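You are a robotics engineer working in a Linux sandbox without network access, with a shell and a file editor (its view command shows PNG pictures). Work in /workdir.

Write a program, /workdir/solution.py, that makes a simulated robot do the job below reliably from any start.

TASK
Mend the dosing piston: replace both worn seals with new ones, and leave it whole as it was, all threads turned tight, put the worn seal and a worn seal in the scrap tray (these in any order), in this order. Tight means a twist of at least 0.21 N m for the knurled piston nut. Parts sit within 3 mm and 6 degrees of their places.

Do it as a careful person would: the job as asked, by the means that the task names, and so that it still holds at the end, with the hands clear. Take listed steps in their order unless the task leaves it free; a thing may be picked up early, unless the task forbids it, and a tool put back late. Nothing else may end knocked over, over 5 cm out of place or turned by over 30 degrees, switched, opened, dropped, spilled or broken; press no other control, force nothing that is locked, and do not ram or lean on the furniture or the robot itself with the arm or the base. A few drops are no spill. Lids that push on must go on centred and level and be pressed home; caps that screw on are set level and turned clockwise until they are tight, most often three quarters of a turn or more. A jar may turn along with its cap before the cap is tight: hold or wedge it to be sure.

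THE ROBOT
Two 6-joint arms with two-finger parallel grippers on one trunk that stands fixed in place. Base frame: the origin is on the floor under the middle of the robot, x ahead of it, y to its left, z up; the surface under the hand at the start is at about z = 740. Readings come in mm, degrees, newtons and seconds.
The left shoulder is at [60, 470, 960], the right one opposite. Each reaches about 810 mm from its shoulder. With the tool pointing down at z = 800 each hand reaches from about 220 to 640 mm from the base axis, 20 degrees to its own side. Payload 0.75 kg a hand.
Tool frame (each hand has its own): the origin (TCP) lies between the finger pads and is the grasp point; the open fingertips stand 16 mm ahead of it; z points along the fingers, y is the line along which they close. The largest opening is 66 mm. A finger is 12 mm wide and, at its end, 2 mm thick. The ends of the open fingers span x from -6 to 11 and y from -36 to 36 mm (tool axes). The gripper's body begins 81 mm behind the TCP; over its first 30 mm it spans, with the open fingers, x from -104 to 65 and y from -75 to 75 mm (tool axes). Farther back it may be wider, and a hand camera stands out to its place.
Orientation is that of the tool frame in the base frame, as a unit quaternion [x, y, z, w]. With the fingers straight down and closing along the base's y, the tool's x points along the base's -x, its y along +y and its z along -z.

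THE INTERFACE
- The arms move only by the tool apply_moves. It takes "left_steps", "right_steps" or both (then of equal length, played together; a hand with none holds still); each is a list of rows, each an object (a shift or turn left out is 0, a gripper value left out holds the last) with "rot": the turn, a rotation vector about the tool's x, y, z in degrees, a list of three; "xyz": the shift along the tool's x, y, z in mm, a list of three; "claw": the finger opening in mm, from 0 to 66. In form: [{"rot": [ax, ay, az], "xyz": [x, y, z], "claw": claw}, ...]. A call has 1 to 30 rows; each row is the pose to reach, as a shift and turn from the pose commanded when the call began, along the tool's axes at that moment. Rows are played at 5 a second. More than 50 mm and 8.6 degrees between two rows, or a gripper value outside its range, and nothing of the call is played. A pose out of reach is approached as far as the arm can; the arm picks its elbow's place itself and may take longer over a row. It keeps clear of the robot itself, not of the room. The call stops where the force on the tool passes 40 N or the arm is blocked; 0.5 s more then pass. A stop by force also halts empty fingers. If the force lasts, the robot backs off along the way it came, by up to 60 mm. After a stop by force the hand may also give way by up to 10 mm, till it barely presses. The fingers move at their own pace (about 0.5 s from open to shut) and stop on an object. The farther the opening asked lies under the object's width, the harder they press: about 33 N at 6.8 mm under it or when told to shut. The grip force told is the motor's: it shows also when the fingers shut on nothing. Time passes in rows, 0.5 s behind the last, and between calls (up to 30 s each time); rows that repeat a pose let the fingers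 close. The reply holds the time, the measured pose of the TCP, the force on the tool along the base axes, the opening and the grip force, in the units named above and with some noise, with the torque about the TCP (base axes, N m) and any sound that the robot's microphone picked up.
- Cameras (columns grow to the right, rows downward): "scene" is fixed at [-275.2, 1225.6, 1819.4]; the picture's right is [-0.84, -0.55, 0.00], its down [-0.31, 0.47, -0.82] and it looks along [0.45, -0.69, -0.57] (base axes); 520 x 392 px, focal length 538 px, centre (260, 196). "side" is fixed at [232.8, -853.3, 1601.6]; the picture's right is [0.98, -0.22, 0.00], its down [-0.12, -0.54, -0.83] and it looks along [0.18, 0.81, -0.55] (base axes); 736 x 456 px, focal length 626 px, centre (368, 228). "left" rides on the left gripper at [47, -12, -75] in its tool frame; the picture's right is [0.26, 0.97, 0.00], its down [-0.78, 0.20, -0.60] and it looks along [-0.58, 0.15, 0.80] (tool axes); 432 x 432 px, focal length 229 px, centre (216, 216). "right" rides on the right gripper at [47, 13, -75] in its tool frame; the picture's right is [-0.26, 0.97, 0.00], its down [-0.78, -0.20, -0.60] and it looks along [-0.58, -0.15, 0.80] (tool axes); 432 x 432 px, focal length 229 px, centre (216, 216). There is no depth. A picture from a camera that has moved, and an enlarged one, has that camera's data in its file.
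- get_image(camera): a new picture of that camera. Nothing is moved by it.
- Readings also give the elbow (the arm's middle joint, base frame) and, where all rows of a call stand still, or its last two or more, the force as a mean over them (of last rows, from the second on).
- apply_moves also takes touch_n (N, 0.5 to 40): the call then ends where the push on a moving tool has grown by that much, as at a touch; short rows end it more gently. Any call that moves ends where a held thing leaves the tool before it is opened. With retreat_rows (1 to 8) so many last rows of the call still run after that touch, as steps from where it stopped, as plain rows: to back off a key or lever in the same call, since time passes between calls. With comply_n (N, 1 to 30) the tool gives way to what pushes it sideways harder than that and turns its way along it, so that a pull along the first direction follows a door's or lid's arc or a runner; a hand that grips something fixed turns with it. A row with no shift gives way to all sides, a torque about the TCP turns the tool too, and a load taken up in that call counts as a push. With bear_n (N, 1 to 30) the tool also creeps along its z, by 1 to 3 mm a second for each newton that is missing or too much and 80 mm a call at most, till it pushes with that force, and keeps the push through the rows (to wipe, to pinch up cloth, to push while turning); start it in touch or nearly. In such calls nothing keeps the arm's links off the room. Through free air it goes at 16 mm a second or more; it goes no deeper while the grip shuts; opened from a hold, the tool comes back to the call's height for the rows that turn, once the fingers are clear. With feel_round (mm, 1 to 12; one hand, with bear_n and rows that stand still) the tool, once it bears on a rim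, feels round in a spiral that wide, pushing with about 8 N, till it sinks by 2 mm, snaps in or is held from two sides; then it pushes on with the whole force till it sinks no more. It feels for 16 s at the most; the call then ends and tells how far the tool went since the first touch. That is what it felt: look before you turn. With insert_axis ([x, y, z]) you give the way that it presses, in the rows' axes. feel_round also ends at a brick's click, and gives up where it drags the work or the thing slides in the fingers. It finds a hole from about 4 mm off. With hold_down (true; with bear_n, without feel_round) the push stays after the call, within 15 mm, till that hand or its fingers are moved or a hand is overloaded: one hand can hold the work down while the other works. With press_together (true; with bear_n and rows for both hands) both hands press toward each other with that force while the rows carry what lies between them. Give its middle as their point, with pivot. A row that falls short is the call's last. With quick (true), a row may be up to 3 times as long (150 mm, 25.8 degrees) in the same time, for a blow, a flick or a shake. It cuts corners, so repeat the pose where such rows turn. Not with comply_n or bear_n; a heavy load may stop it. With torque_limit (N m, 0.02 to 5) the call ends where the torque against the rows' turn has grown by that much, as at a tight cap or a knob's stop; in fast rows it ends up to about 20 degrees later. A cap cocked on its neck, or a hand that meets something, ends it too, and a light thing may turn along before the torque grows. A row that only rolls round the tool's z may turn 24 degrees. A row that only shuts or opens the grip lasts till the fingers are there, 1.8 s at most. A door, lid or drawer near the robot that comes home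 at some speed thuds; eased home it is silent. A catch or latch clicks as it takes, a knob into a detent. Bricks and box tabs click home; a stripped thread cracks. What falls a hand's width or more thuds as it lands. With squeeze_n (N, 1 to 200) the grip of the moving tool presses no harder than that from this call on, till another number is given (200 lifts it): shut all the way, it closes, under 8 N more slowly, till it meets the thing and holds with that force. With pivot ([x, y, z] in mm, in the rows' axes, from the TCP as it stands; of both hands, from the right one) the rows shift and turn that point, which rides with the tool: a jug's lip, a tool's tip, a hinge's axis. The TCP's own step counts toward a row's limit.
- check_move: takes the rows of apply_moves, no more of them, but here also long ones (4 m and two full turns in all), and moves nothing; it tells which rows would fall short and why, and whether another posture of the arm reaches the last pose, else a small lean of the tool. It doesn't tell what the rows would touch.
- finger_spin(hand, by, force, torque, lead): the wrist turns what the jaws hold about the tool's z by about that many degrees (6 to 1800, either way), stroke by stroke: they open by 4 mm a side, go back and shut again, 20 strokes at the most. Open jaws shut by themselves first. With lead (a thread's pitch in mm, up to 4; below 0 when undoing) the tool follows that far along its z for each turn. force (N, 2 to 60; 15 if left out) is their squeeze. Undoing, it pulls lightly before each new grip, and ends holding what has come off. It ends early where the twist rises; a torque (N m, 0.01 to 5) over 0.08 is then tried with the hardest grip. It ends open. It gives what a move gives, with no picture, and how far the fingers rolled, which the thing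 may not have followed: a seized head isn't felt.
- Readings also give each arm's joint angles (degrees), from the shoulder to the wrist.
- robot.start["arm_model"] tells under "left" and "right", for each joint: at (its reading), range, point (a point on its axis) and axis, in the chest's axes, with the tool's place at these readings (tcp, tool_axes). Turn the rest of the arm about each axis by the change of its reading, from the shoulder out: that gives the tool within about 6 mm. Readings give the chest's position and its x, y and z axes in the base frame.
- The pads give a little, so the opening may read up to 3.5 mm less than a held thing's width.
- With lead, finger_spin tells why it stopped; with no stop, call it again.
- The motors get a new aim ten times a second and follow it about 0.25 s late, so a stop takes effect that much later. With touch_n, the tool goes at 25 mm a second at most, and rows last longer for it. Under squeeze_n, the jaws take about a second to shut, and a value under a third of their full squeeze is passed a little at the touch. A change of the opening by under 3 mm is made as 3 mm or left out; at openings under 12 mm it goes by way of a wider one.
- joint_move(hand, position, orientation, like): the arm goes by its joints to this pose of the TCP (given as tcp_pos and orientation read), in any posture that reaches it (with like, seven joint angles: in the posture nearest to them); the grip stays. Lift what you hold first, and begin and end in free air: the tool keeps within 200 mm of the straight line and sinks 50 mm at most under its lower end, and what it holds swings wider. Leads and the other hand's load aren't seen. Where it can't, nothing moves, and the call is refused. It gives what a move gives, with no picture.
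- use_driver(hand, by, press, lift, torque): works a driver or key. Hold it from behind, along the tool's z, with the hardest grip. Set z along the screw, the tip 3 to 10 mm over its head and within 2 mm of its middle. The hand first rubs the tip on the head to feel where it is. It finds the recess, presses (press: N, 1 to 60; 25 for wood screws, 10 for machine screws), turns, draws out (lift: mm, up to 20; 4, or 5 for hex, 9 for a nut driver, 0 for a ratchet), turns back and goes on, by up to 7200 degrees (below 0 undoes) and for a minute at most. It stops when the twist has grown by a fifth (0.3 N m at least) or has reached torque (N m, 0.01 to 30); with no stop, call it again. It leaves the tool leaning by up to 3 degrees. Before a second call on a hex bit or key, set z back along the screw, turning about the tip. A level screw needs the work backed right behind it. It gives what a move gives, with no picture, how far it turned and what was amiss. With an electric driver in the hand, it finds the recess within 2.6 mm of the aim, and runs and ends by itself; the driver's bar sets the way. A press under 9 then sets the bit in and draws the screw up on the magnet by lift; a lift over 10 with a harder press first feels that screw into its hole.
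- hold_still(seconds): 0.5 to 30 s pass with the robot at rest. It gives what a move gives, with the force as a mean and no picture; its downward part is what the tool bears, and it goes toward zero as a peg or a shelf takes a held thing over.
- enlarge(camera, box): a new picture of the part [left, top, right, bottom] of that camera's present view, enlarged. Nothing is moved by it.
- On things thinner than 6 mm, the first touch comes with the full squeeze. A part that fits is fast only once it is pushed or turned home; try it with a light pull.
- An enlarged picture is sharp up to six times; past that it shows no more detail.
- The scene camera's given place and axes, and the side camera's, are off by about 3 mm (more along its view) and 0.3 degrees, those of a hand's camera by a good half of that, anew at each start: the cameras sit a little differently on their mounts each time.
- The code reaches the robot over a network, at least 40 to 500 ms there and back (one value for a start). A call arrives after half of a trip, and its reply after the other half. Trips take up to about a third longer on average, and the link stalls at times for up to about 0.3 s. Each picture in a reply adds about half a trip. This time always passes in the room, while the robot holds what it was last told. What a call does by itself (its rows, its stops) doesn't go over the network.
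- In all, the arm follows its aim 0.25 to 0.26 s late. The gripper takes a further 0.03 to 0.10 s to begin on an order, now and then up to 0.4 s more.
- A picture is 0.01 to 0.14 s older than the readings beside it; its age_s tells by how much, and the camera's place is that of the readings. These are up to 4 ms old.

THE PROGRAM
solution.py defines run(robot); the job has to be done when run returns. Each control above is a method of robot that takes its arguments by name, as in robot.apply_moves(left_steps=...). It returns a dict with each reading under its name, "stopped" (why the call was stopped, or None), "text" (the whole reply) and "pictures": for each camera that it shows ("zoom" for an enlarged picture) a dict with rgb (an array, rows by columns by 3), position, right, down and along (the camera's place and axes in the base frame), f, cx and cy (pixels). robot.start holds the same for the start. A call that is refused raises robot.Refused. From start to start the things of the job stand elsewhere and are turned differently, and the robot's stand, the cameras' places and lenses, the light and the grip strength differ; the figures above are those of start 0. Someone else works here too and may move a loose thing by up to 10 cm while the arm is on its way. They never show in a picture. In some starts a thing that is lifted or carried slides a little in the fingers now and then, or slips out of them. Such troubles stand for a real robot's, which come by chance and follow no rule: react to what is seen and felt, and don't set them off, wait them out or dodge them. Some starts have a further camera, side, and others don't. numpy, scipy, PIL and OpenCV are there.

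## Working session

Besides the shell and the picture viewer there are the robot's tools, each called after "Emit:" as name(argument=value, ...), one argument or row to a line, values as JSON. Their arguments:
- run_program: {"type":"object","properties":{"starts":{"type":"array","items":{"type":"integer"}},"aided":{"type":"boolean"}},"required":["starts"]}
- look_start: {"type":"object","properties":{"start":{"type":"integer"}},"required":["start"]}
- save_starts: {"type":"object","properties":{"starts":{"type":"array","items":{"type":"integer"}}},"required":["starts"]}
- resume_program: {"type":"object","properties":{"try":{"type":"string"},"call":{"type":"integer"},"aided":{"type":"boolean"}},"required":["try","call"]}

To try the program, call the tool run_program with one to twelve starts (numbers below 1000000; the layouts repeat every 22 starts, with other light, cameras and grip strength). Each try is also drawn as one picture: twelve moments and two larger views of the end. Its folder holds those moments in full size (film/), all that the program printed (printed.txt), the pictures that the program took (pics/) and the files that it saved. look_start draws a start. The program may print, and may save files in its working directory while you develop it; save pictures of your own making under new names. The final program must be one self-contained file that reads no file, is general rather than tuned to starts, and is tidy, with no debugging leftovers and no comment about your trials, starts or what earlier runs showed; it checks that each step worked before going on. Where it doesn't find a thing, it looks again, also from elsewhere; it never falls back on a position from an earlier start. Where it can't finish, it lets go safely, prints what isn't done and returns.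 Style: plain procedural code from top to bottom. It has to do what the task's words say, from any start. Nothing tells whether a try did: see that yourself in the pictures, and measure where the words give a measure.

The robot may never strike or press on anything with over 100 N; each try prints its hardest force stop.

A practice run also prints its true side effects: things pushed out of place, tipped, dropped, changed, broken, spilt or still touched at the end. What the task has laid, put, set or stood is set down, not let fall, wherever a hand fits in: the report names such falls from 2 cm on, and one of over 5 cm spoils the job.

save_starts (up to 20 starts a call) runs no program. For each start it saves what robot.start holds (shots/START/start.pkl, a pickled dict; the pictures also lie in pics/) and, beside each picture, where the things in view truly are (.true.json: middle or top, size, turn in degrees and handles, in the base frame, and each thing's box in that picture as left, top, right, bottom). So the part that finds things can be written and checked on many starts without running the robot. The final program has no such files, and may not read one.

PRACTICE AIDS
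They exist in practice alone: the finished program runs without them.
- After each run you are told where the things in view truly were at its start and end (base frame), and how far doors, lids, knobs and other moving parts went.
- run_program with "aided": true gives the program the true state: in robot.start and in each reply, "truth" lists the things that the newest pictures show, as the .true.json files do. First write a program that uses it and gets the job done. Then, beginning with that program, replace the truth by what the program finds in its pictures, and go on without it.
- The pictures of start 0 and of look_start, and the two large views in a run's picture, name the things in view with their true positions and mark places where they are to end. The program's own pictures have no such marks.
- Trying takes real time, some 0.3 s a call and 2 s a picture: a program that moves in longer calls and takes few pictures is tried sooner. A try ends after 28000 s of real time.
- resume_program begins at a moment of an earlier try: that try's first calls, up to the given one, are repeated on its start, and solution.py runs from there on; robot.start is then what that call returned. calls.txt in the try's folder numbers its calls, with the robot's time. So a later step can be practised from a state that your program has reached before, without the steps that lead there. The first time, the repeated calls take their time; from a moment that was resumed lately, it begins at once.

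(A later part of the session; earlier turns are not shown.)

View /workdir/v/a.jpg

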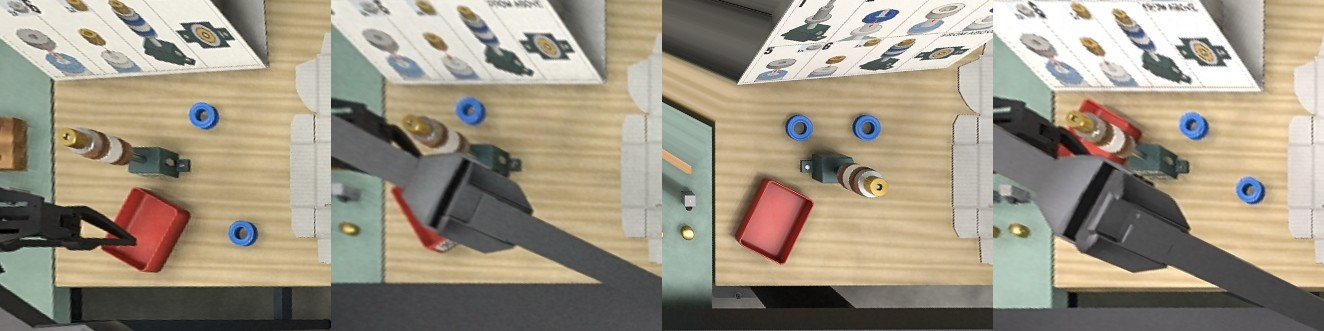

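```bash
cd /workdir; ls; ls src src/exp 2>/dev/null; wc -l src/*.py; cat build.sh b1.sh; cat src/a_base.py
```

```text
an1.py
an10.py
an11.py
an12.py
an13.py
an14.py
an15.py
an16.py
an17.py
an18.py
an19.py
an2.py
an3.py
an4.py
an5.py
an6.py
an7.py
an8.py
an9.py
b1.sh
build.sh
dbg.py
exp
fits.py
grid.py
kin.py
lay.pkl
mont.py
pics
plot.py
runs
shots
solution.py
src
start0
tools_list.py
tools_reach.py
tune.py
v
src:
a_base.py
b_fit.py
c_look.py
d_spot.py
e_plan.py
f_task.py
z_debug.py
  253 src/a_base.py
  145 src/b_fit.py
  136 src/c_look.py
  160 src/d_spot.py
  143 src/e_plan.py
  233 src/f_task.py
   36 src/z_debug.py
 1106 total
#!/bin/bash
# usage: build.sh files...   (debug build)
cd /workdir; cat "$@" > solution.py; python3 -c "import ast;ast.parse(open('solution.py').read())"
./build.sh src/a_base.py src/b_fit.py src/c_look.py exp/d_truth.py src/e_plan.py src/f_task.py src/z_debug.py
"""Mends the dosing piston.

The nut is undone and the parts are parked on the table, the stack is built up again with the two new seals,
the nut is turned tight and the worn seals are laid in the scrap tray.

The arms' readings are off by some millimetres and degrees, so every place is measured with the hand's own
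camera just before it is used, by fitting the outline of the thing to the picture. Units: mm, degrees, N.
"""
import cv2
import numpy as np
from scipy.spatial.transform import Rotation

UP = np.array([0., 0., 1.])
TABLE = 740.

# The arms. Joints: waist, shoulder, elbow, forearm roll, wrist pitch, wrist roll.
SHOULDER = {'left': np.array([60., 470., 960.]), 'right': np.array([60., -470., 960.])}
UPPER_ARM, FOREARM, HAND, BEND = 305.9, 299.9, 199.9, 11.24
JOINT_MIN = np.array([-120, -60, 24, -100, 12, -171])
JOINT_MAX = np.array([120, 69, 160, 100, 122, 171])
FRICTION = np.array([.3, .8, .45, .15, .15, .28])       # how far a moving joint trails its aim
WIDEST = 66.

S = {}      # all that is known of the robot and the work


class Trouble(Exception):
    """A step that could not be done."""


# ---------------------------------------------------------------- geometry and kinematics

def turn(vector):
    return Rotation.from_rotvec(vector, degrees=True).as_matrix()


def turn_vector(R):
    return Rotation.from_matrix(R).as_rotvec(degrees=True)


def length(v):
    return np.linalg.norm(v, axis=-1)


def tilt_to(axis):
    """The shortest turn that takes the vertical to this axis."""
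    side = np.cross(UP, axis)
    return turn(side / (length(side) + 1e-12) * np.degrees(np.arctan2(length(side), axis[2])))


def tilt_angle(R):
    return np.degrees(np.arccos(np.clip(R[2, 2], -1, 1)))


def arm_axes(hand, p):
    """Outward, sideways and up, for an arm that reaches toward p."""
    out = p - SHOULDER[hand]
    return turn([0, 0, np.degrees(np.arctan2(out[1], out[0]))])


def upright(hand, p, yaw=0.):
    """Fingers down, turned by yaw from the arm's plane."""
    return arm_axes(hand, p) @ turn([0, 0, yaw]) @ turn([0, 180, 0])


def forward(hand, q):
    swing = turn([0, 0, q[0]])
    upper, fore = swing @ turn([0, q[1] + BEND, 0]), swing @ turn([0, q[1] + q[2], 0])
    R = fore @ Rotation.from_euler('ZYZ', q[3:], degrees=True).as_matrix()
    return SHOULDER[hand] + UPPER_ARM * upper[:, 2] + FOREARM * fore[:, 2] + HAND * R[:, 2], R


def inverse(hand, p, R, margin=0.):
    """The joint angles for a pose of the tool, or None where it is out of reach."""
    wrist = p - HAND * R[:, 2] - SHOULDER[hand]
    cosine = (wrist @ wrist - UPPER_ARM ** 2 - FOREARM ** 2) / (2 * UPPER_ARM * FOREARM)
    if abs(cosine) >= 1:
        return None
    bend = np.arccos(cosine)
    upper = np.arctan2(length(wrist[:2]), wrist[2]) - np.arctan2(FOREARM * np.sin(bend), UPPER_ARM + FOREARM * cosine)
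    swing, upper, bend = np.degrees([np.arctan2(wrist[1], wrist[0]), upper, bend])
    M = (turn([0, 0, swing]) @ turn([0, upper + bend, 0])).T @ R
    q = np.r_[swing, upper - BEND, bend + BEND,
              np.degrees([np.arctan2(M[1, 2], M[0, 2]), np.arccos(np.clip(M[2, 2], -1, 1)), np.arctan2(M[2, 1], -M[2, 0])])]
    room = margin * np.array([1, .3, 1, 1, 1, 1])
    return q if (q >= JOINT_MIN + room).all() and (q <= JOINT_MAX - room).all() else None


def levelling(hand, p):
    """The turn from the tool's orientation as it is read to the true one, as last measured by the camera."""
    axes = arm_axes(hand, p)
    return axes @ S['tilt'][hand] @ axes.T


def posture(hand, p, R, margin=0.):
    return inverse(hand, p, levelling(hand, p).T @ R, margin)


def within_reach(hand, p, R, about=None, margin=1.):
    """This pose, leaning outward about a point no more than it takes to reach it."""
    about, side = p if about is None else about, arm_axes(hand, p)[:, 1]
    for lean in np.arange(0, 60, .5):
        tried = about + turn(side * -lean) @ (p - about), turn(side * -lean) @ R
        if posture(hand, *tried, margin) is not None:
            return tried
    raise Trouble('a place is out of reach')


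def between(hand, q0, q1, fractions):
    """Joint angles along the way from one posture to another, with the tool on a straight line."""
    p0, p1 = forward(hand, q0)[0], forward(hand, q1)[0]
    path = []
    for t in fractions:
        plain = q0 + t * (q1 - q0)
        q = inverse(hand, p0 + t * (p1 - p0), forward(hand, plain)[1])
        path.append(plain if q is None or abs(q[5] - plain[5]) > 90 else q)
    return path


def sag(q):
    """How far the arm's weight pulls each joint off its aim."""
    upper, fore, hand = np.sin(np.radians([q[1] + BEND, q[1] + q[2], q[1] + q[2] + q[4]])) * [UPPER_ARM, FOREARM, HAND]
    return np.array([0, (upper + .8 * fore + .2 * hand) / 360, (fore + .3 * hand) / 460, 0, hand / 670, 0])


# ---------------------------------------------------------------- moving

def call(control, **arguments):
    try:
        reply = getattr(S['robot'], control)(**arguments)
    except S['robot'].Refused as refusal:
        raise Trouble('a call was refused (%s)' % refusal)
    record(control, arguments, reply)  #D
    if 'clock' in reply:
        S['reading'] = reply
    return reply


def joint_signs(hand):
    side = -1 if hand == 'left' else 1
    return np.array([side, 1, 1, side, 1, side])


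def joints(hand):
    return np.delete(S['reading'][hand + '_joint angles'], 2) * joint_signs(hand)


def tool(hand):
    reading = S['reading']
    return np.array(reading[hand + '_tcp_pos'], float), Rotation.from_quat(reading[hand + '_orientation']).as_matrix()


def pose(hand):
    p, R = tool(hand)
    return p, levelling(hand, p) @ R


def opening(hand):
    return S['reading'][hand + '_gripper_width']


def jump(hand, q):
    """Goes to a posture through free air. After it, the motors' aim is known exactly."""
    aim = q - sag(q)
    p, R = forward(hand, aim)
    call('joint_move', hand=hand, position=p.tolist(), orientation=Rotation.from_matrix(R).as_quat().tolist(),
         like=np.insert(aim * joint_signs(hand), 2, 0).tolist())
    S['aim'][hand], S['adrift'][hand] = aim, False


def send(hand, rows, aim, claw, options):
    """Plays rows that end at this aim. Tells whether all of them were played."""
    if claw is not None:
        rows = [dict(row, claw=float(claw)) for row in rows]
    reply = call('apply_moves', **{hand + '_steps': rows}, **options)
    whole = not reply['stopped'] and 'out of reach' not in reply['text']
    if whole:
        S['aim'][hand] = aim
    else:
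        note('STOPPED', reply['stopped'], [t for t in reply['text'].split('\n') if 'out of reach' in t])  #D
        S['aim'][hand], S['adrift'][hand] = joints(hand) - sag(aim) * .6, True
    if S['held'] and opening(hand) < S['held']['width'] - 8:
        kind, S['held'] = S['held']['kind'], None
        raise Trouble('the %s slipped out of the fingers' % kind)
    return whole


def play(hand, aims, claw=None, **options):
    """Plays a list of joint aims as rows."""
    steps, aims = zip([S['aim'][hand]] + aims, aims), []
    for q0, q1 in steps:
        (p0, R0), (p1, R1) = forward(hand, q0), forward(hand, q1)
        aims += list(np.linspace(q0, q1, int(max(length(p1 - p0) / 46, length(turn_vector(R0.T @ R1)) / 8.2)) + 2)[1:])
    for first in range(0, len(aims), 30):
        p0, R0 = forward(hand, S['aim'][hand])
        some = aims[first:first + 30]
        rows = [{'xyz': ((p - p0) @ R0).tolist(), 'rot': turn_vector(R0.T @ R).tolist()} for p, R in (forward(hand, q) for q in some)]
        if not send(hand, rows, some[-1], claw, options):
            return False
    return True


def roll(hand, angle, claw=None, step=23.5, **options):
    """Rolls the wrist alone to this joint angle."""
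    by = angle - S['aim'][hand][5]
    rows = [{'rot': [0, 0, a]} for a in np.linspace(0, by, int(abs(by) / step) + 2)[1:].tolist()]
    return send(hand, rows, np.r_[S['aim'][hand][:5], angle], claw, options)


def glide(hand, p, R, claw=None, last=1.5, fastest=32.):
    """Moves the tool along a straight line, slowing down toward its end, with sag and friction allowed for."""
    q0, q1 = joints(hand), posture(hand, p, R)
    if q1 is None:
        raise Trouble('a pose is out of reach')
    way = max(length(p - pose(hand)[0]), 4.5 * length(q1[3:] - q0[3:]), 4.5 * length(turn_vector(R @ pose(hand)[1].T)), .1)
    left, step = [0.], last
    while left[-1] + step < way * .97:
        left.append(left[-1] + step)
        step = min(fastest, 2 * step)
    aims, heading, mark = [], np.zeros(6), q0
    for q in between(hand, q0, q1, 1 - np.array(left[::-1]) / way):
        moved = np.abs(q - mark) > .08
        heading, mark = np.where(moved, np.sign(q - mark), heading), np.where(moved, q, mark)
        aims.append(q - sag(q) + heading * FRICTION)
    done = play(hand, aims, claw)
    note_move(hand, p, q1, heading, last)  #D
    return done


def nudge_aim(hand, shift):
    """The aim that shifts the tool by a few millimetres with the elbow and wrist alone, which stick the least."""
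    q = joints(hand)
    rates = np.array([forward(hand, q + .1 * unit)[0] - forward(hand, q)[0] for unit in np.eye(6)[2:5]]) * 10
    step = np.r_[0, 0, np.linalg.solve(rates.T, shift), 0]
    return q + step - sag(q) + np.tanh(step / .08) * FRICTION * .6


def settle(hand, p, within=.7):
    """Trims the tool's place."""
    owed = np.zeros(3)
    for _ in range(6):
        miss = p - tool(hand)[0]
        if length(miss[:2]) < within and abs(miss[2]) < 1.5 * within:
            break
        play(hand, [nudge_aim(hand, miss + owed)])
        owed = np.clip(owed + .6 * (p - tool(hand)[0]), -3, 3)
    note('   settled', _, tool(hand)[0] - p)  #D


def relax(hand, claw=None, rows=1, **options):
    """Takes all push out of the arm where it stands."""
    q = joints(hand)
    return play(hand, [q - sag(q)] * rows, claw, **options)
```

```bash
cd /workdir; cat src/b_fit.py src/c_look.py
```

```text
# ---------------------------------------------------------------- fitting outlines to pictures

def project(picture, points):
    d = np.asarray(points, float) - picture['position']
    depth = np.maximum(d @ picture['along'], 1.)
    return np.stack([picture['cx'] - .5 + picture['f'] * (d @ picture['right']) / depth,
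                     picture['cy'] - .5 + picture['f'] * (d @ picture['down']) / depth], -1)


def inside(picture, pixels, border=3):
    return (pixels > border).all(-1) & (pixels < np.array(picture['rgb'].shape[1::-1]) - border - 1).all(-1)


def sample(image, pixels):
    pixels = pixels.astype(np.float32)
    return cv2.remap(image, pixels[..., 0], pixels[..., 1], cv2.INTER_LINEAR, borderMode=cv2.BORDER_REPLICATE)


def log_image(picture, blur=.8):
    return cv2.GaussianBlur(np.log(picture['rgb'].astype(np.float32) + 25), (0, 0), blur)


def colour_dot(a, b):
    """Product of two colour differences, in which hue counts for more than brightness."""
    grey = a.mean(-1) * b.mean(-1)
    return grey + 3 * ((a * b).sum(-1) - 3 * grey)


def edge_field(image, blur):
    """For each pixel, the doubled direction of the edge there, with a length near 1 on clear edges."""
    gx, gy = cv2.Sobel(image, -1, 1, 0) * blur / 8, cv2.Sobel(image, -1, 0, 1) * blur / 8
    xx, xy, yy = colour_dot(gx, gx), colour_dot(gx, gy), colour_dot(gy, gy)
    return np.dstack([xx - yy, 2 * xy]) / (xx + yy + .03 ** 2)[..., None]


def circle(radius, z):
    """Edge points, each with its direction."""
    a = np.linspace(0, 2 * np.pi, int(max(36, 3.5 * radius)), endpoint=False)
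    return np.c_[radius * np.cos(a), radius * np.sin(a), np.full(len(a), z), -np.sin(a), np.cos(a), 0 * a]


def line(start, end, step=2.5):
    way = np.subtract(end, start)
    count = int(length(way) / step) + 1
    return np.c_[start + np.outer(np.arange(count) + .5, way) / count, np.tile(way / length(way), (count, 1))]


def hidden(points, eye, shape):
    """Which points the shape's own rings and boxes hide from the eye."""
    sight = eye - points
    sight = np.where(np.abs(sight) < 1e-9, 1e-9, sight)
    covered = np.zeros(len(points), bool)
    for outer, inner, low, high in shape.get('rings', ()):
        first, last = np.sort(np.clip((np.array([[low], [high]]) - points[:, 2]) / sight[:, 2], 0, 1), 0)
        nearest = np.clip(-(points[:, :2] * sight[:, :2]).sum(1) / (sight[:, :2] ** 2).sum(1), first, last)
        radii = length(points[:, :2] + np.array([first, last, nearest])[..., None] * sight[:, :2])
        covered |= (last > first + 1e-4) & (radii[2] < outer - .05) & (radii[:2].max(0) > inner + .05)
    for low, high in shape.get('boxes', ()):
        a, b = (np.add(low, .05) - points) / sight, (np.subtract(high, .05) - points) / sight
        covered |= np.maximum(np.minimum(a, b).max(1), 0) < np.minimum(np.maximum(a, b).min(1), 1)
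    return covered


def in_sight(picture, points):
    """Which points lie within the picture and are not behind the hand or what it holds."""
    pixels = project(picture, points)
    seen = inside(picture, pixels)
    if 'mask' in picture:
        column, row = pixels[seen].round().astype(int).T
        seen[seen] = picture['mask'][row, column] == 0
    return seen


def visible_edges(picture, shape, place, R):
    """The edge points that the picture can show, with their pixels and the normals of the edges there."""
    edges = shape['edges']
    edges = edges[~hidden(edges[:, :3], (picture['position'] - place) @ R, shape) & in_sight(picture, edges[:, :3] @ R.T + place)]
    pixels = project(picture, edges[:, :3] @ R.T + place)
    along = project(picture, (edges[:, :3] + .1 * edges[:, 3:]) @ R.T + place) - pixels
    return edges[:, :3], pixels, np.c_[along[:, 1], -along[:, 0]] / (length(along)[:, None] + 1e-9)


def nearest_edges(image, pixels, normals, reach):
    """Looks across each edge point for the picture's own edge. Gives its offset and how clear it is."""
    steps = np.arange(-reach - 1, reach + 1.01, .5)
    across = pixels[:, None] + steps[:, None] * normals[:, None]
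    profile = sum(sample(image, across + k * normals[:, None, ::-1] * [-1, 1]) for k in range(-2, 3)) / 5
    change = profile[:, 2:] - profile[:, :-2]
    slope, steps = np.sqrt(np.maximum(colour_dot(change, change), 0)), steps[1:-1]
    peaks = np.zeros_like(slope)
    peaks[:, 1:-1] = slope[:, 1:-1] * (slope[:, 1:-1] >= slope[:, 2:]) * (slope[:, 1:-1] > slope[:, :-2])
    best = np.argmax(peaks / (peaks + .12) * np.exp(-.5 * (steps / (.6 * reach)) ** 2), 1).clip(1, len(steps) - 2)
    rows = np.arange(len(best))
    before, top, after = (slope[rows, best + k] for k in (-1, 0, 1))
    offset = steps[best] + .25 * np.clip((before - after) / np.minimum(before - 2 * top + after, -1e-6), -1, 1)
    return offset, peaks[rows, best] ** 2 / (peaks[rows, best] ** 2 + .035 ** 2)


def rough_poses(picture, shape, place, R, spread):
    """Tries many poses round a guess, ever more finely, and gives the few whose outline fits best."""
    points, _, normals = visible_edges(picture, shape, place, R)
    if len(points) < 12:
        return []
    every = len(points) // 150 + 1
    points, (nx, ny) = points[::every], normals[::every].T
    scale = picture['f'] / ((place - picture['position']) @ picture['along'])
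    dice, changes = np.random.default_rng(0), np.zeros((1, 6))
    for share, blur, keep in ((1, max(.8, max(spread[:3]) / 12), 60), (.3, .6, 30), (.12, .35, 15), (.05, .2, 4)):
        blur = max(1., blur * scale)
        changes = np.vstack([changes, dice.choice(changes, 3000) + dice.uniform(-share, share, (3000, 6)) * spread])
        tried = points @ (turn(changes[:, 3:]) @ R).transpose(0, 2, 1) + place + changes[:, None, :3]
        field = sample(edge_field(log_image(picture, blur), blur), project(picture, tried))
        changes = changes[np.argsort(-(field[..., 0] * (nx ** 2 - ny ** 2) + field[..., 1] * 2 * nx * ny).mean(1))[:keep]]
    return [(place + change[:3], turn(change[3:]) @ R) for change in changes]


def fit(picture, shape, guess, guess_R, spread):
    """The pose of a shape in a picture, and the share of its edges found there.

    spread tells how far the pose may be from the guess: three shifts and three turns."""
    spread, image, best = np.array(spread, float), log_image(picture), (guess, guess_R, 0.)
    stiffness = 1 / (spread / 2 + 1e-3) ** 2
    for place, R in rough_poses(picture, shape, guess, guess_R, spread):
        for reach in (4, 3, 2.5, 2.5):
            points, pixels, normals = visible_edges(picture, shape, place, R)
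            if len(points) < 12:
                break
            offset, clear = nearest_edges(image, pixels, normals, reach)
            found = pixels + offset[:, None] * normals
            for _ in range(4):
                arms = points @ R.T
                pixels = project(picture, arms + place)
                miss = ((found - pixels) * normals).sum(1)
                rates = np.stack([((project(picture, arms + place + .01 * unit) - pixels) * normals).sum(1) * 100 for unit in np.eye(3)], 1)
                rates = np.c_[rates, np.radians(np.cross(arms, rates))]
                weighted = rates.T * clear / (1 + (miss / (.22 * reach)) ** 2) / 4
                change = np.linalg.solve(weighted @ rates + np.diag(stiffness),
                                         weighted @ miss + np.r_[guess - place, turn_vector(guess_R @ R.T)] * stiffness)
                place, R = place + change[:3], turn(change[3:]) @ R
        else:
            best = max(best, (place, R, float(np.mean(clear * np.exp(-.5 * miss ** 2)))), key=lambda result: result[2])
    note_fit(picture, shape, guess, guess_R, spread, best)  #D
    return best


# ---------------------------------------------------------------- the shapes, and measuring them

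# Outer radius, bore radius and height.
PARTS = {'new seal': (25, 12.3, 11), 'worn seal': (25, 12.5, 11), 'guide ring': (24.5, 12.4, 16),
         'follower plate': (23, 5.4, 11), 'nut': (15, 5.3, 16)}
WORN_STACK = ['worn seal', 'guide ring', 'worn seal', 'follower plate', 'nut']
NEW_STACK = ['new seal', 'guide ring', 'new seal', 'follower plate', 'nut']
FLANGE = 75.                        # the height of the piston's flange over the table; the others count from the flange
SEATS = (0, 11, 27, 38, 49, 65)
SLEEVE, STUD = 37.2, 61.4
TRAY_HALF, TRAY_RIM, TRAY_FLOOR = np.array([70., 50.]), 28., 4.
GOOD = .42                          # the share of an outline that has to be found


def turned_shape(circles, rings):
    return {'circles': circles, 'rings': rings, 'edges': np.vstack([circle(*c) for c in circles])}


def part_shape(kind, z=0.):
    outer, bore, height = PARTS[kind]
    rim = 1. if 'seal' in kind else .6
    circles = [(radius, z + h) for radius in (outer, bore) for h in (rim, height - rim)]
    rings = [(outer, bore, z + rim, z + height - rim)]
    if 'seal' not in kind:
        circles += [(outer - rim, z + height), (bore + rim, z + height)]
        rings += [(outer - rim, bore + rim, z, z + height)]
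    return turned_shape(circles, rings)


def piston_shape(count, nut_gap=0.):
    """The piston with this many parts on it."""
    circles = [(23, 0), (23, -8), (12, 33.3), (10.5, SLEEVE), (4.9, 59.8), (4.15, STUD)]
    rings = [(23, 0, -8, 0)] + [(radius, 0, 0, z) for radius, z in circles[2:]]
    for kind, seat in zip(NEW_STACK[:count], SEATS):
        part = part_shape(kind, seat + nut_gap * (kind == 'nut'))
        circles, rings = circles + part['circles'], rings + part['rings']
    return turned_shape(circles, rings)


def tray_shape():
    (x, y), z = TRAY_HALF, TRAY_RIM - 1.5
    return {'edges': np.vstack([line(*ends) for side in (-1, 1) for ends in (([10 - x, side * y, z], [x - 10, side * y, z]),
                                                                            ([side * x, 10 - y, z], [side * x, y - 10, z]))])}


def finger_corners(width, side):
    """The corners of one finger in the tool's frame, from its tip backward."""
    return np.array([[x, side * (width / 2 + y), z]
                     for z, xs, ys in ((14.7, (-1.2, 8.9), (-.1, .4)), (-16.3, (-12, 14.6), (2.8, 15.6)), (-55, (-29, 29), (4, 26)))
                     for x in xs for y in ys])


def fingertip_shape(hand):
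    edges = []
    for side in (-1, 1):
        corners = finger_corners(opening(hand), side)
        pairs = [(0, 2), (0, 4), (3, 7)] + [(2, 6)] * ((side == 1) == (hand == 'left'))
        edges += [line(corners[a], corners[b]) for a, b in pairs]
    return {'edges': np.vstack(edges)}


def placed(picture, p, R):
    """The picture with its camera shifted and turned."""
    return dict(picture, position=p + R @ picture['position'], **{axis: R @ picture[axis] for axis in ('right', 'down', 'along')})


def masked(picture, points):
    """The picture with the convex outline of these points marked as hidden."""
    mask = picture.get('mask', np.zeros(picture['rgb'].shape[:2], np.uint8)).copy()
    hull = cv2.convexHull(project(picture, points).clip(-9999, 9999).round().astype(np.int32))
    cv2.fillConvexPoly(mask, hull, 1)
    cv2.polylines(mask, [hull], True, 1, 5)
    return dict(picture, mask=mask)


def snapshot(hand, point=None, half=45.):
    """A picture of the hand's camera, enlarged round a point if one is given. Its camera is in the tool's frame."""
    camera = S['camera'][hand]
    if point is None:
        picture = call('get_image', camera=hand)['pictures'][hand]
    else:
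        view, size = placed(camera, *pose(hand)), camera['rgb'].shape[0]
        radius = np.clip(half * view['f'] / max((point - view['position']) @ view['along'], 1), size / 12, size / 2)
        centre = np.clip(project(view, point), radius, size - radius)
        picture = call('enlarge', camera=hand, box=np.r_[centre - radius, centre + radius].round().astype(int).tolist())['pictures']['zoom']
    picture['n'] = len(LOG)  #D
    return dict(picture, **{key: camera[key] for key in ('position', 'right', 'down', 'along')})


def look(hand, point=None, half=45.):
    """The same in the room's frame, with the fingers masked."""
    picture = snapshot(hand, point, half)
    for side in (-1, 1):
        corners = finger_corners(opening(hand), side)
        picture = masked(masked(picture, corners[:8]), corners[4:])
    return placed(picture, *pose(hand))


def align_camera(hand):
    """Corrects the camera's place on the hand by where it sees the fingertips."""
    found = []
    for width in (34, 50, WIDEST):
        relax(hand, width, 3)
        p, R = pose(hand)
        shift, _, quality = fit(snapshot(hand, p + R @ [0, 0, 3], 50), fingertip_shape(hand), np.zeros(3), np.eye(3), [5, 5, 5, .4, .4, .4])
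        note('  fingers', opening(hand), shift, quality)  #D
        found += [shift] * (quality > .6)
    if found:
        S['camera'][hand]['position'] -= np.median(found, 0)


def measure(hand, picture, shape, guess, spread):
    """The place of a thing that stands level, or None. The tilt that it seems to have is the hand's, and is noted."""
    place, R, quality = fit(picture, shape, guess, np.eye(3), [spread] * 2 + [min(spread, 10)] + [S['doubt'][hand]] * 2 + [0])
    note('  measure', place - guess, turn_vector(R)[:2], quality)  #D
    if quality < GOOD or tilt_angle(R) > S['doubt'][hand] + 2:
        return None
    p, back = pose(hand)[0], tilt_to(R[:, 2]).T
    axes = arm_axes(hand, p)
    S['tilt'][hand], S['doubt'][hand] = axes.T @ back @ axes @ S['tilt'][hand], 4.
    return p + back @ (place - p)


def measure_held(hand, picture):
    """Finds how the part lies in the fingers. Gives the picture with the part masked."""
    held, (p, R) = S['held'], pose(hand)
    shape, (middle, axis) = part_shape(held['kind']), held['grip']
    for spread in ([4, 4, 4, 8, 8, 0], [10, 10, 10, 25, 25, 0]):
        place, tilt, quality = fit(picture, shape, p + R @ middle, tilt_to(R @ axis), spread)
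        note('  held', (place - p) @ R, (place - p) @ R - middle, np.degrees(tilt[:, 2] @ R)[:2], quality)  #D
        if quality > GOOD:
            held['grip'] = ((place - p) @ R, tilt[:, 2] @ R)
            return masked(picture, shape['edges'][:, :3] @ tilt.T + place)
    raise Trouble('the %s is not seen in the fingers' % held['kind'])
```

```bash
cd /workdir; cat src/d_spot.py src/e_plan.py
```

```text
# ---------------------------------------------------------------- spotting things in wide pictures

CELL, MAP_HALF = 2., 330.       # the map of the table round the piston


def grid_points(centre, half, step, z):
    """Points over a square of the table. Rows run along x, columns along y."""
    line_of = np.arange(-half, half + .1, step)
    return np.stack(np.meshgrid(centre[0] + line_of, centre[1] + line_of, [z], indexing='ij'), -1)[:, :, 0]


def peaks(points, score, count, apart):
    """The best few points that lie apart from each other, each with its score."""
    found, score = [], score.copy()
    while len(found) < count and score.max(initial=0) > 0:
        found.append((score.max(), points[score.argmax()]))
        score[length(points - found[-1][1]) < apart] = 0
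    return found


def piston_candidates(picture):
    """Places where the picture shows the piston's colours in their order: block, seal, ring, seal, plate and nut."""
    teal, brown, white, steel, brass = (60, 85, 85), (115, 75, 50), (200, 198, 190), (165, 165, 165), (175, 145, 70)
    bands = [(25, -68, 0, teal), (25, -56, 0, teal), (25, -44, 0, teal), (25, 5.5, 0, brown), (24.5, 19, 0, white), (25, 32.5, 0, brown),
             (19, 49, 1, steel), (15, 57, 0, brass), (10, 65, 1, brass)]
    a = np.radians(np.arange(0, 360, 36))
    rays = np.c_[np.cos(a), np.sin(a), 0 * a]
    spots = np.vstack([radius * rays + z * UP for radius, z, _, _ in bands])
    normals = np.vstack([rays * (1 - flat) + UP * flat for _, _, flat, _ in bands])
    colours = np.log(np.repeat([band[3] for band in bands], len(a), 0) + 25.)
    places = grid_points([450, 0], 480, 4, TABLE + FLANGE).reshape(-1, 3)
    places = places[(places[:, 0] > 220) & (places[:, 0] < 720) & in_sight(picture, places)]
    if not len(places):
        return []
    sight = picture['position'] - places
    weights = np.maximum(sight / length(sight)[:, None] @ normals.T - .15, 0)
    weights /= weights.sum(1, keepdims=True)
    seen = sample(log_image(picture), project(picture, places[:, None] + spots))
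    seen, model = (c - (c * weights[..., None]).sum(1, keepdims=True) for c in (seen, colours[None]))
    both, seen, model = ((colour_dot(c, d) * weights).sum(1) for c, d in ((seen, model), (seen, seen), (model, model)))
    return peaks(places, 2 * both / (seen + model), 3, 60)


def has_colour(rgb, kind):
    red, green, blue = np.moveaxis(rgb.astype(float) + 8, -1, 0)
    if kind == 'new seal':
        return blue > 1.3 * red
    if kind == 'worn seal':
        return (red > 1.25 * green) & (red < 2 * green)
    if kind == 'tray':
        return red > 1.45 * green + .5 * np.abs(green - blue)
    if kind == 'nut':
        return (green > 1.25 * blue) & (red < 1.5 * green)
    return (blue > .78 * red) & (blue < 1.3 * red)


def face_share(picture, kind, places):
    """How much of a part's top face has its colour, for a part at each of these places."""
    outer, bore, height = PARTS[kind]
    face = circle((outer + bore) / 2, height)[::3, :3]
    return has_colour(sample(picture['rgb'], project(picture, places[:, None] + face)), kind).mean(1)


def ring_scores(picture, kind, places):
    """How well a part that lies flat at each of these places would fit the picture."""
    outer, bore, height = PARTS[kind]
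    outline, field = np.vstack([circle(outer, height - 1)[::2], circle(bore, height - 1)[::2]]), edge_field(log_image(picture, 1.2), 1.2)
    score, seen = np.zeros(len(places)), np.flatnonzero(in_sight(picture, places + UP * height))
    for first in range(0, len(seen), 20000):
        some = seen[first:first + 20000]
        some = some[face_share(picture, kind, places[some]) > .6]
        if len(some):
            pixels = project(picture, places[some, None] + outline[:, :3])
            along = project(picture, places[some, None] + outline[:, :3] + outline[:, 3:]) - pixels
            (tx, ty), edges = np.moveaxis(along / length(along)[..., None], -1, 0), sample(field, pixels)
            score[some] = (edges[..., 0] * (ty ** 2 - tx ** 2) - edges[..., 1] * 2 * tx * ty).mean(1)
    return score


def map_cells(height=0.):
    return grid_points(S['piston'], MAP_HALF, CELL, S['piston'][2] - FLANGE + height)


def top_views(pictures, cells):
    """The colour of each cell in each picture, and whether the picture shows it."""
    colours = [sample(cv2.GaussianBlur(picture['rgb'], (0, 0), .7), project(picture, cells)) for picture in pictures]
    seen = [in_sight(picture, cells) & (length(cells - picture['position']) < 1.6 * (picture['position'][2] - TABLE)) for picture in pictures]
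    return np.array(colours), np.array(seen)


def table_cells(pictures):
    """The cells that show bare table, by the commonest colour round the piston, and those that show white paper."""
    cells = map_cells()
    colours, seen = top_views(pictures, cells)
    near, logs = seen & (length(cells[..., :2] - S['piston'][:2]) < 150), np.log(colours + 25.)
    if not near.any():
        raise Trouble('the table is not seen')
    light, hue = logs.mean(-1), logs - logs.mean(-1, keepdims=True)
    light, hue = light - np.median(light[near]), hue - np.median(hue[near], 0)
    bare = (seen & (length(hue) < .11) & (light > -.6)).any(0).astype(np.uint8)
    bare = cv2.morphologyEx(cv2.medianBlur(bare, 3), cv2.MORPH_OPEN, np.ones((5, 5), np.uint8))
    _, patches, sizes, _ = cv2.connectedComponentsWithStats(bare)
    bare = (bare > 0) & (sizes[patches, cv2.CC_STAT_AREA] > 800)
    return bare, ~bare & (seen & (hue[..., 0] - hue[..., 1] > -.17) & (hue[..., 2] > .08) & (light > -.3)).any(0)


def leaflet_in(bare, paper):
    """The foot of the leaflet behind the piston: its middle, its axes and half its width."""
    border = map_cells()[paper & (cv2.dilate(bare.astype(np.uint8), np.ones((5, 5), np.uint8)) > 0)] - S['piston']
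    best = (0, S['piston'] + [MAP_HALF, 0, 0], np.eye(3), MAP_HALF)
    for angle in range(-65, 66):
        axes = turn([0, 0, angle])
        back, sideways = (border @ axes[:, :2]).T
        for depth in range(70, 260, 3):
            along = sideways[np.abs(back - depth) < 3.5]
            if len(along) > max(best[0], 60):
                low, high = min(along.min(), -150), max(along.max(), 120)
                best = (len(along), S['piston'] + axes @ [depth - 2, (low + high) / 2, 0], axes, (high - low) / 2 + 15)
    note('  leaflet', best[0], best[1] - S['piston'], turn_vector(best[2])[2], best[3])  #D
    return best[1:]


def tray_in(pictures):
    """The middle and the axes of the red tray, or None."""
    cells = map_cells(TRAY_RIM - 3)
    colours, seen = top_views(pictures, cells)
    votes = (np.where(has_colour(colours, 'tray'), 1, -.7) * seen).sum(0) / np.maximum(seen.sum(0), 1)
    patch, best = grid_points([0, 0], 90, CELL, 0), (.4, None)
    for angle in range(0, 180, 2):
        axes = turn([0, 0, angle])
        shape = (np.abs(patch @ axes[:, :2]) < TRAY_HALF).all(-1)
        cover = cv2.filter2D(votes.astype(np.float32), -1, (shape / shape.sum()).astype(np.float32), borderType=cv2.BORDER_CONSTANT)
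        if cover.max() > best[0]:
            best = (cover.max(), (cells[cover > cover.max() - .003].mean(0) - UP * (TRAY_RIM - 3), axes))
    note('  tray', best[0], best[1] and best[1][0], best[1] and turn_vector(best[1][1])[2])  #D
    return best[1]


def in_tray(places):
    centre, axes = S['tray']
    return (np.abs((places - centre) @ axes[:, :2]) < TRAY_HALF - 18).all(-1)


def parts_in(pictures, bare, kinds):
    """These parts, as far as the pictures show them on the table or in the tray."""
    places = map_cells()[cv2.distanceTransform((~bare).astype(np.uint8), cv2.DIST_L2, 5) * CELL < 55]
    places = places[length(places[:, :2] - S['piston'][:2]) > 38]
    places[in_tray(places), 2] += TRAY_FLOOR
    parts = []
    for kind in [kind for kind in PARTS if kind in kinds]:
        score = np.max([ring_scores(picture, kind, places) for picture in pictures], 0)
        for other in parts:
            score[length(places - other['place']) < 22] = 0
        for quality, place in peaks(places, score, kinds.count(kind), 30):
            note('  spotted', kind, place, quality)  #D
            if quality > .5:
                parts.append({'kind': kind, 'place': place})
    return parts


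# ---------------------------------------------------------------- reach and room

CRUISE, LOOKOUT = 922., 1035.       # heights at which the hand clears the piston, and the leaflet too
HOVER = 55.
SLIGHT_LEANS, ALL_LEANS = range(-8, 15, 2), range(-28, 41, 2)


def box_points(xs, ys, zs):
    return np.stack(np.meshgrid(*[np.linspace(a, b, int((b - a) / 12) + 2) for a, b in (xs, ys, zs)]), -1).reshape(-1, 3)


def hand_points(width):
    """Points all over the gripper, in the tool's frame: rail, camera, bracket, motor and fingers."""
    points = [box_points((-29, 29), (-75, 75), (-102, -76)), box_points((20, 66), (-25, 25), (-98, -74)),
              box_points((-110, -35), (-25, 25), (-137, -96)), box_points((-36, 36), (-27, 27), (-200, -100))]
    for side in (-1, 1):
        corners = finger_corners(width, side)
        points += [np.linspace(corners[k], corners[k + 4], 8) for k in range(8)] + [corners[8:] - [0, 0, 12]]
    return np.vstack(points)


def clearance(points, target):
    """The least distance from these points to the robot's platform and the things on the table, but for one at the target."""
    height = points[:, 2] - (S['piston'][2] - FLANGE)
    posts = [(S['piston'], radius, top) for radius, top in ((55, 8), (39, 37), (25, FLANGE + SEATS[min(S['count'], 4)]), (14, FLANGE + SEATS[-1]))]
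    posts += [(part['place'], PARTS[part['kind']][0], 17) for part in S['loose'] if length((part['place'] - target)[:2]) > 15]
    gaps = [np.maximum(length(points[:, :2] - place[:2]) - radius, height - top) for place, radius, top in posts]
    centre, axes = S['tray']
    gaps.append(np.maximum(np.abs((np.abs((points - centre) @ axes[:, :2]) - TRAY_HALF + 1.5).max(1)) - 1.5, height - TRAY_RIM))
    foot, axes, half = S['leaflet']
    behind, sideways = ((points - foot) @ axes[:, :2]).T
    gaps.append(np.max([.3 * height - behind, np.abs(sideways) - half, height - 270], 0))
    gaps.append(np.maximum(points[:, 0] - 182, np.abs(height - 73) - 22))
    return np.min(gaps)


def grip_for(kind, lean=0.):
    """Where a part's base and its axis lie in the tool's frame when it is taken with this lean."""
    sine, cosine = np.sin(np.radians(lean)), np.cos(np.radians(lean))
    axis = np.array([-sine, 0, -cosine])
    pad = np.array([0 if kind == 'nut' else 3.5, 0, 11.5])
    return pad - axis * (2.5 + .32 * PARTS[kind][2] + 3 * abs(sine)), axis


def lean_of(grip):
    return np.degrees(np.arccos(min(1, -grip[1][2])))


def holding_pose(hand, place, grip, yaw):
    """The pose in which a part that is held with this grip stands level at this place."""
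    R = upright(hand, place, yaw)
    R = tilt_to(R @ grip[1]).T @ R
    return place - R @ grip[0], R


def wide_for(kind, place=None):
    """The opening of the fingers round a part."""
    return min(56 if place is not None and in_tray(place) else WIDEST, 2 * PARTS[kind][0] + 20)


def best_way(hand, kind, place, grips):
    """The easiest way to take or leave a part at this place, with its cost, which is endless if there is no room or reach."""
    ways = [(3 * lean_of(grip) + .15 * abs(yaw), grip, yaw) for grip in grips for yaw in range(-150, 151, 10)]
    body, best = hand_points(wide_for(kind, place)), {'cost': np.inf}
    for cost, grip, yaw in sorted(ways, key=lambda way: way[0]):
        if cost >= best['cost']:
            break
        p, R = holding_pose(hand, place, grip, yaw)
        if length(p - HAND * R[:, 2] - SHOULDER[hand]) > 640 or any(posture(hand, p + up * UP, R, 4) is None for up in (-5, 30)):
            continue
        room = clearance(body @ R.T + p, place)
        for up in (HOVER, 2 * HOVER) if room > 3 else ():
            above, turned = within_reach(hand, p + up * UP, R)
            room = min(room, clearance(body @ turned.T + above, place))
        cost += 10 * max(0, 20 - room)
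        if room > 3 and cost < best['cost']:
            best = {'cost': cost, 'hand': hand, 'place': place, 'grip': grip, 'yaw': yaw, 'room': room}
    return best


def cheapest(ways):
    return min([{'cost': np.inf}] + list(ways), key=lambda way: way['cost'])


def piston_grips(kind):
    """The grips with which the working hand can put this part on the piston."""
    hand, top = S['worker'], S['piston'] + UP * (STUD + 5)
    if kind == 'nut':
        return {hand: [grip_for(kind)]}
    grips = [grip_for(kind, lean) for lean in SLIGHT_LEANS]
    return {hand: [grip for grip in grips if posture(hand, *holding_pose(hand, top, grip, 0), 1) is not None] or grips[-1:]}


def tray_spots():
    """The free ends of the tray, and its middle."""
    centre, axes = S['tray']
    spots = []
    for along in (-28, 28, 0):
        spot = centre + axes @ [along, 0, TRAY_FLOOR]
        nearest = min([np.inf] + [length((part['place'] - spot)[:2]) for part in S['loose'] if in_tray(part['place'])])
        if not 10 < nearest < 50:
            spots.append((spot + UP * 11 * (nearest <= 10), 300 * (along == 0 or nearest <= 10)))
    return spots


def tray_way(hand, grips):
    ways = [(best_way(hand, 'worn seal', spot, grips), extra) for spot, extra in tray_spots()]
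    return cheapest(dict(way, cost=way['cost'] + extra) for way, extra in ways)


def tray_grips():
    """The grips with which each hand can lay a worn seal in the tray about as well as can be."""
    grips = [grip_for('worn seal', lean) for lean in ALL_LEANS[::2]]
    costs = {hand: [tray_way(hand, [grip])['cost'] for grip in grips] for hand in SHOULDER}
    limit = min(min(row) for row in costs.values()) + 70
    return {hand: [grip for grip, cost in zip(grips, costs[hand]) if cost < limit] for hand in SHOULDER}


def taking_way(kind, place, grips):
    """The easiest way to take a part with one of the grips that are listed for each hand."""
    ways = [best_way(hand, kind, place, grips[hand]) for hand in grips]
    return cheapest(dict(way, cost=way['cost'] + 60 * (way.get('hand') != S['active'])) for way in ways)


def parking_way(hand, kind, grip, grips):
    """The way to a free spot of the table where this grip can leave a part, and one of those grips can take it again."""
    spots, room = S['spots']
    for part in S['loose']:
        room = np.minimum(room, length(spots[:, :2] - part['place'][:2]) - PARTS[part['kind']][0])
    away = length(spots[:, :2] - S['piston'][:2])
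    reach = np.max([length(spots[:, :2] - SHOULDER[arm][:2]) for arm in (hand, min(grips, key=lambda arm: -len(grips[arm])))], 0)
    costs = 6 * np.maximum(0, 55 - room) + 2 * np.maximum(0, 125 - away) + np.maximum(0, reach - 560) + .15 * away
    best, count, S['count'] = {'cost': np.inf}, S['count'], len(NEW_STACK)
    for score, spot in peaks(spots, np.where((room > 36) & (away > 85), 1000 - costs, 0), 40, 18):
        if 1000 - score + 3 * lean_of(grip) < best['cost']:
            way = best_way(hand, kind, spot, [grip])
            if 1000 - score + way['cost'] < best['cost']:
                again = min(1000, cheapest(best_way(arm, kind, spot, grips[arm]) for arm in grips)['cost'])
                best = cheapest([best, dict(way, cost=1000 - score + way['cost'] + again)])
    S['count'] = count
    return best
```

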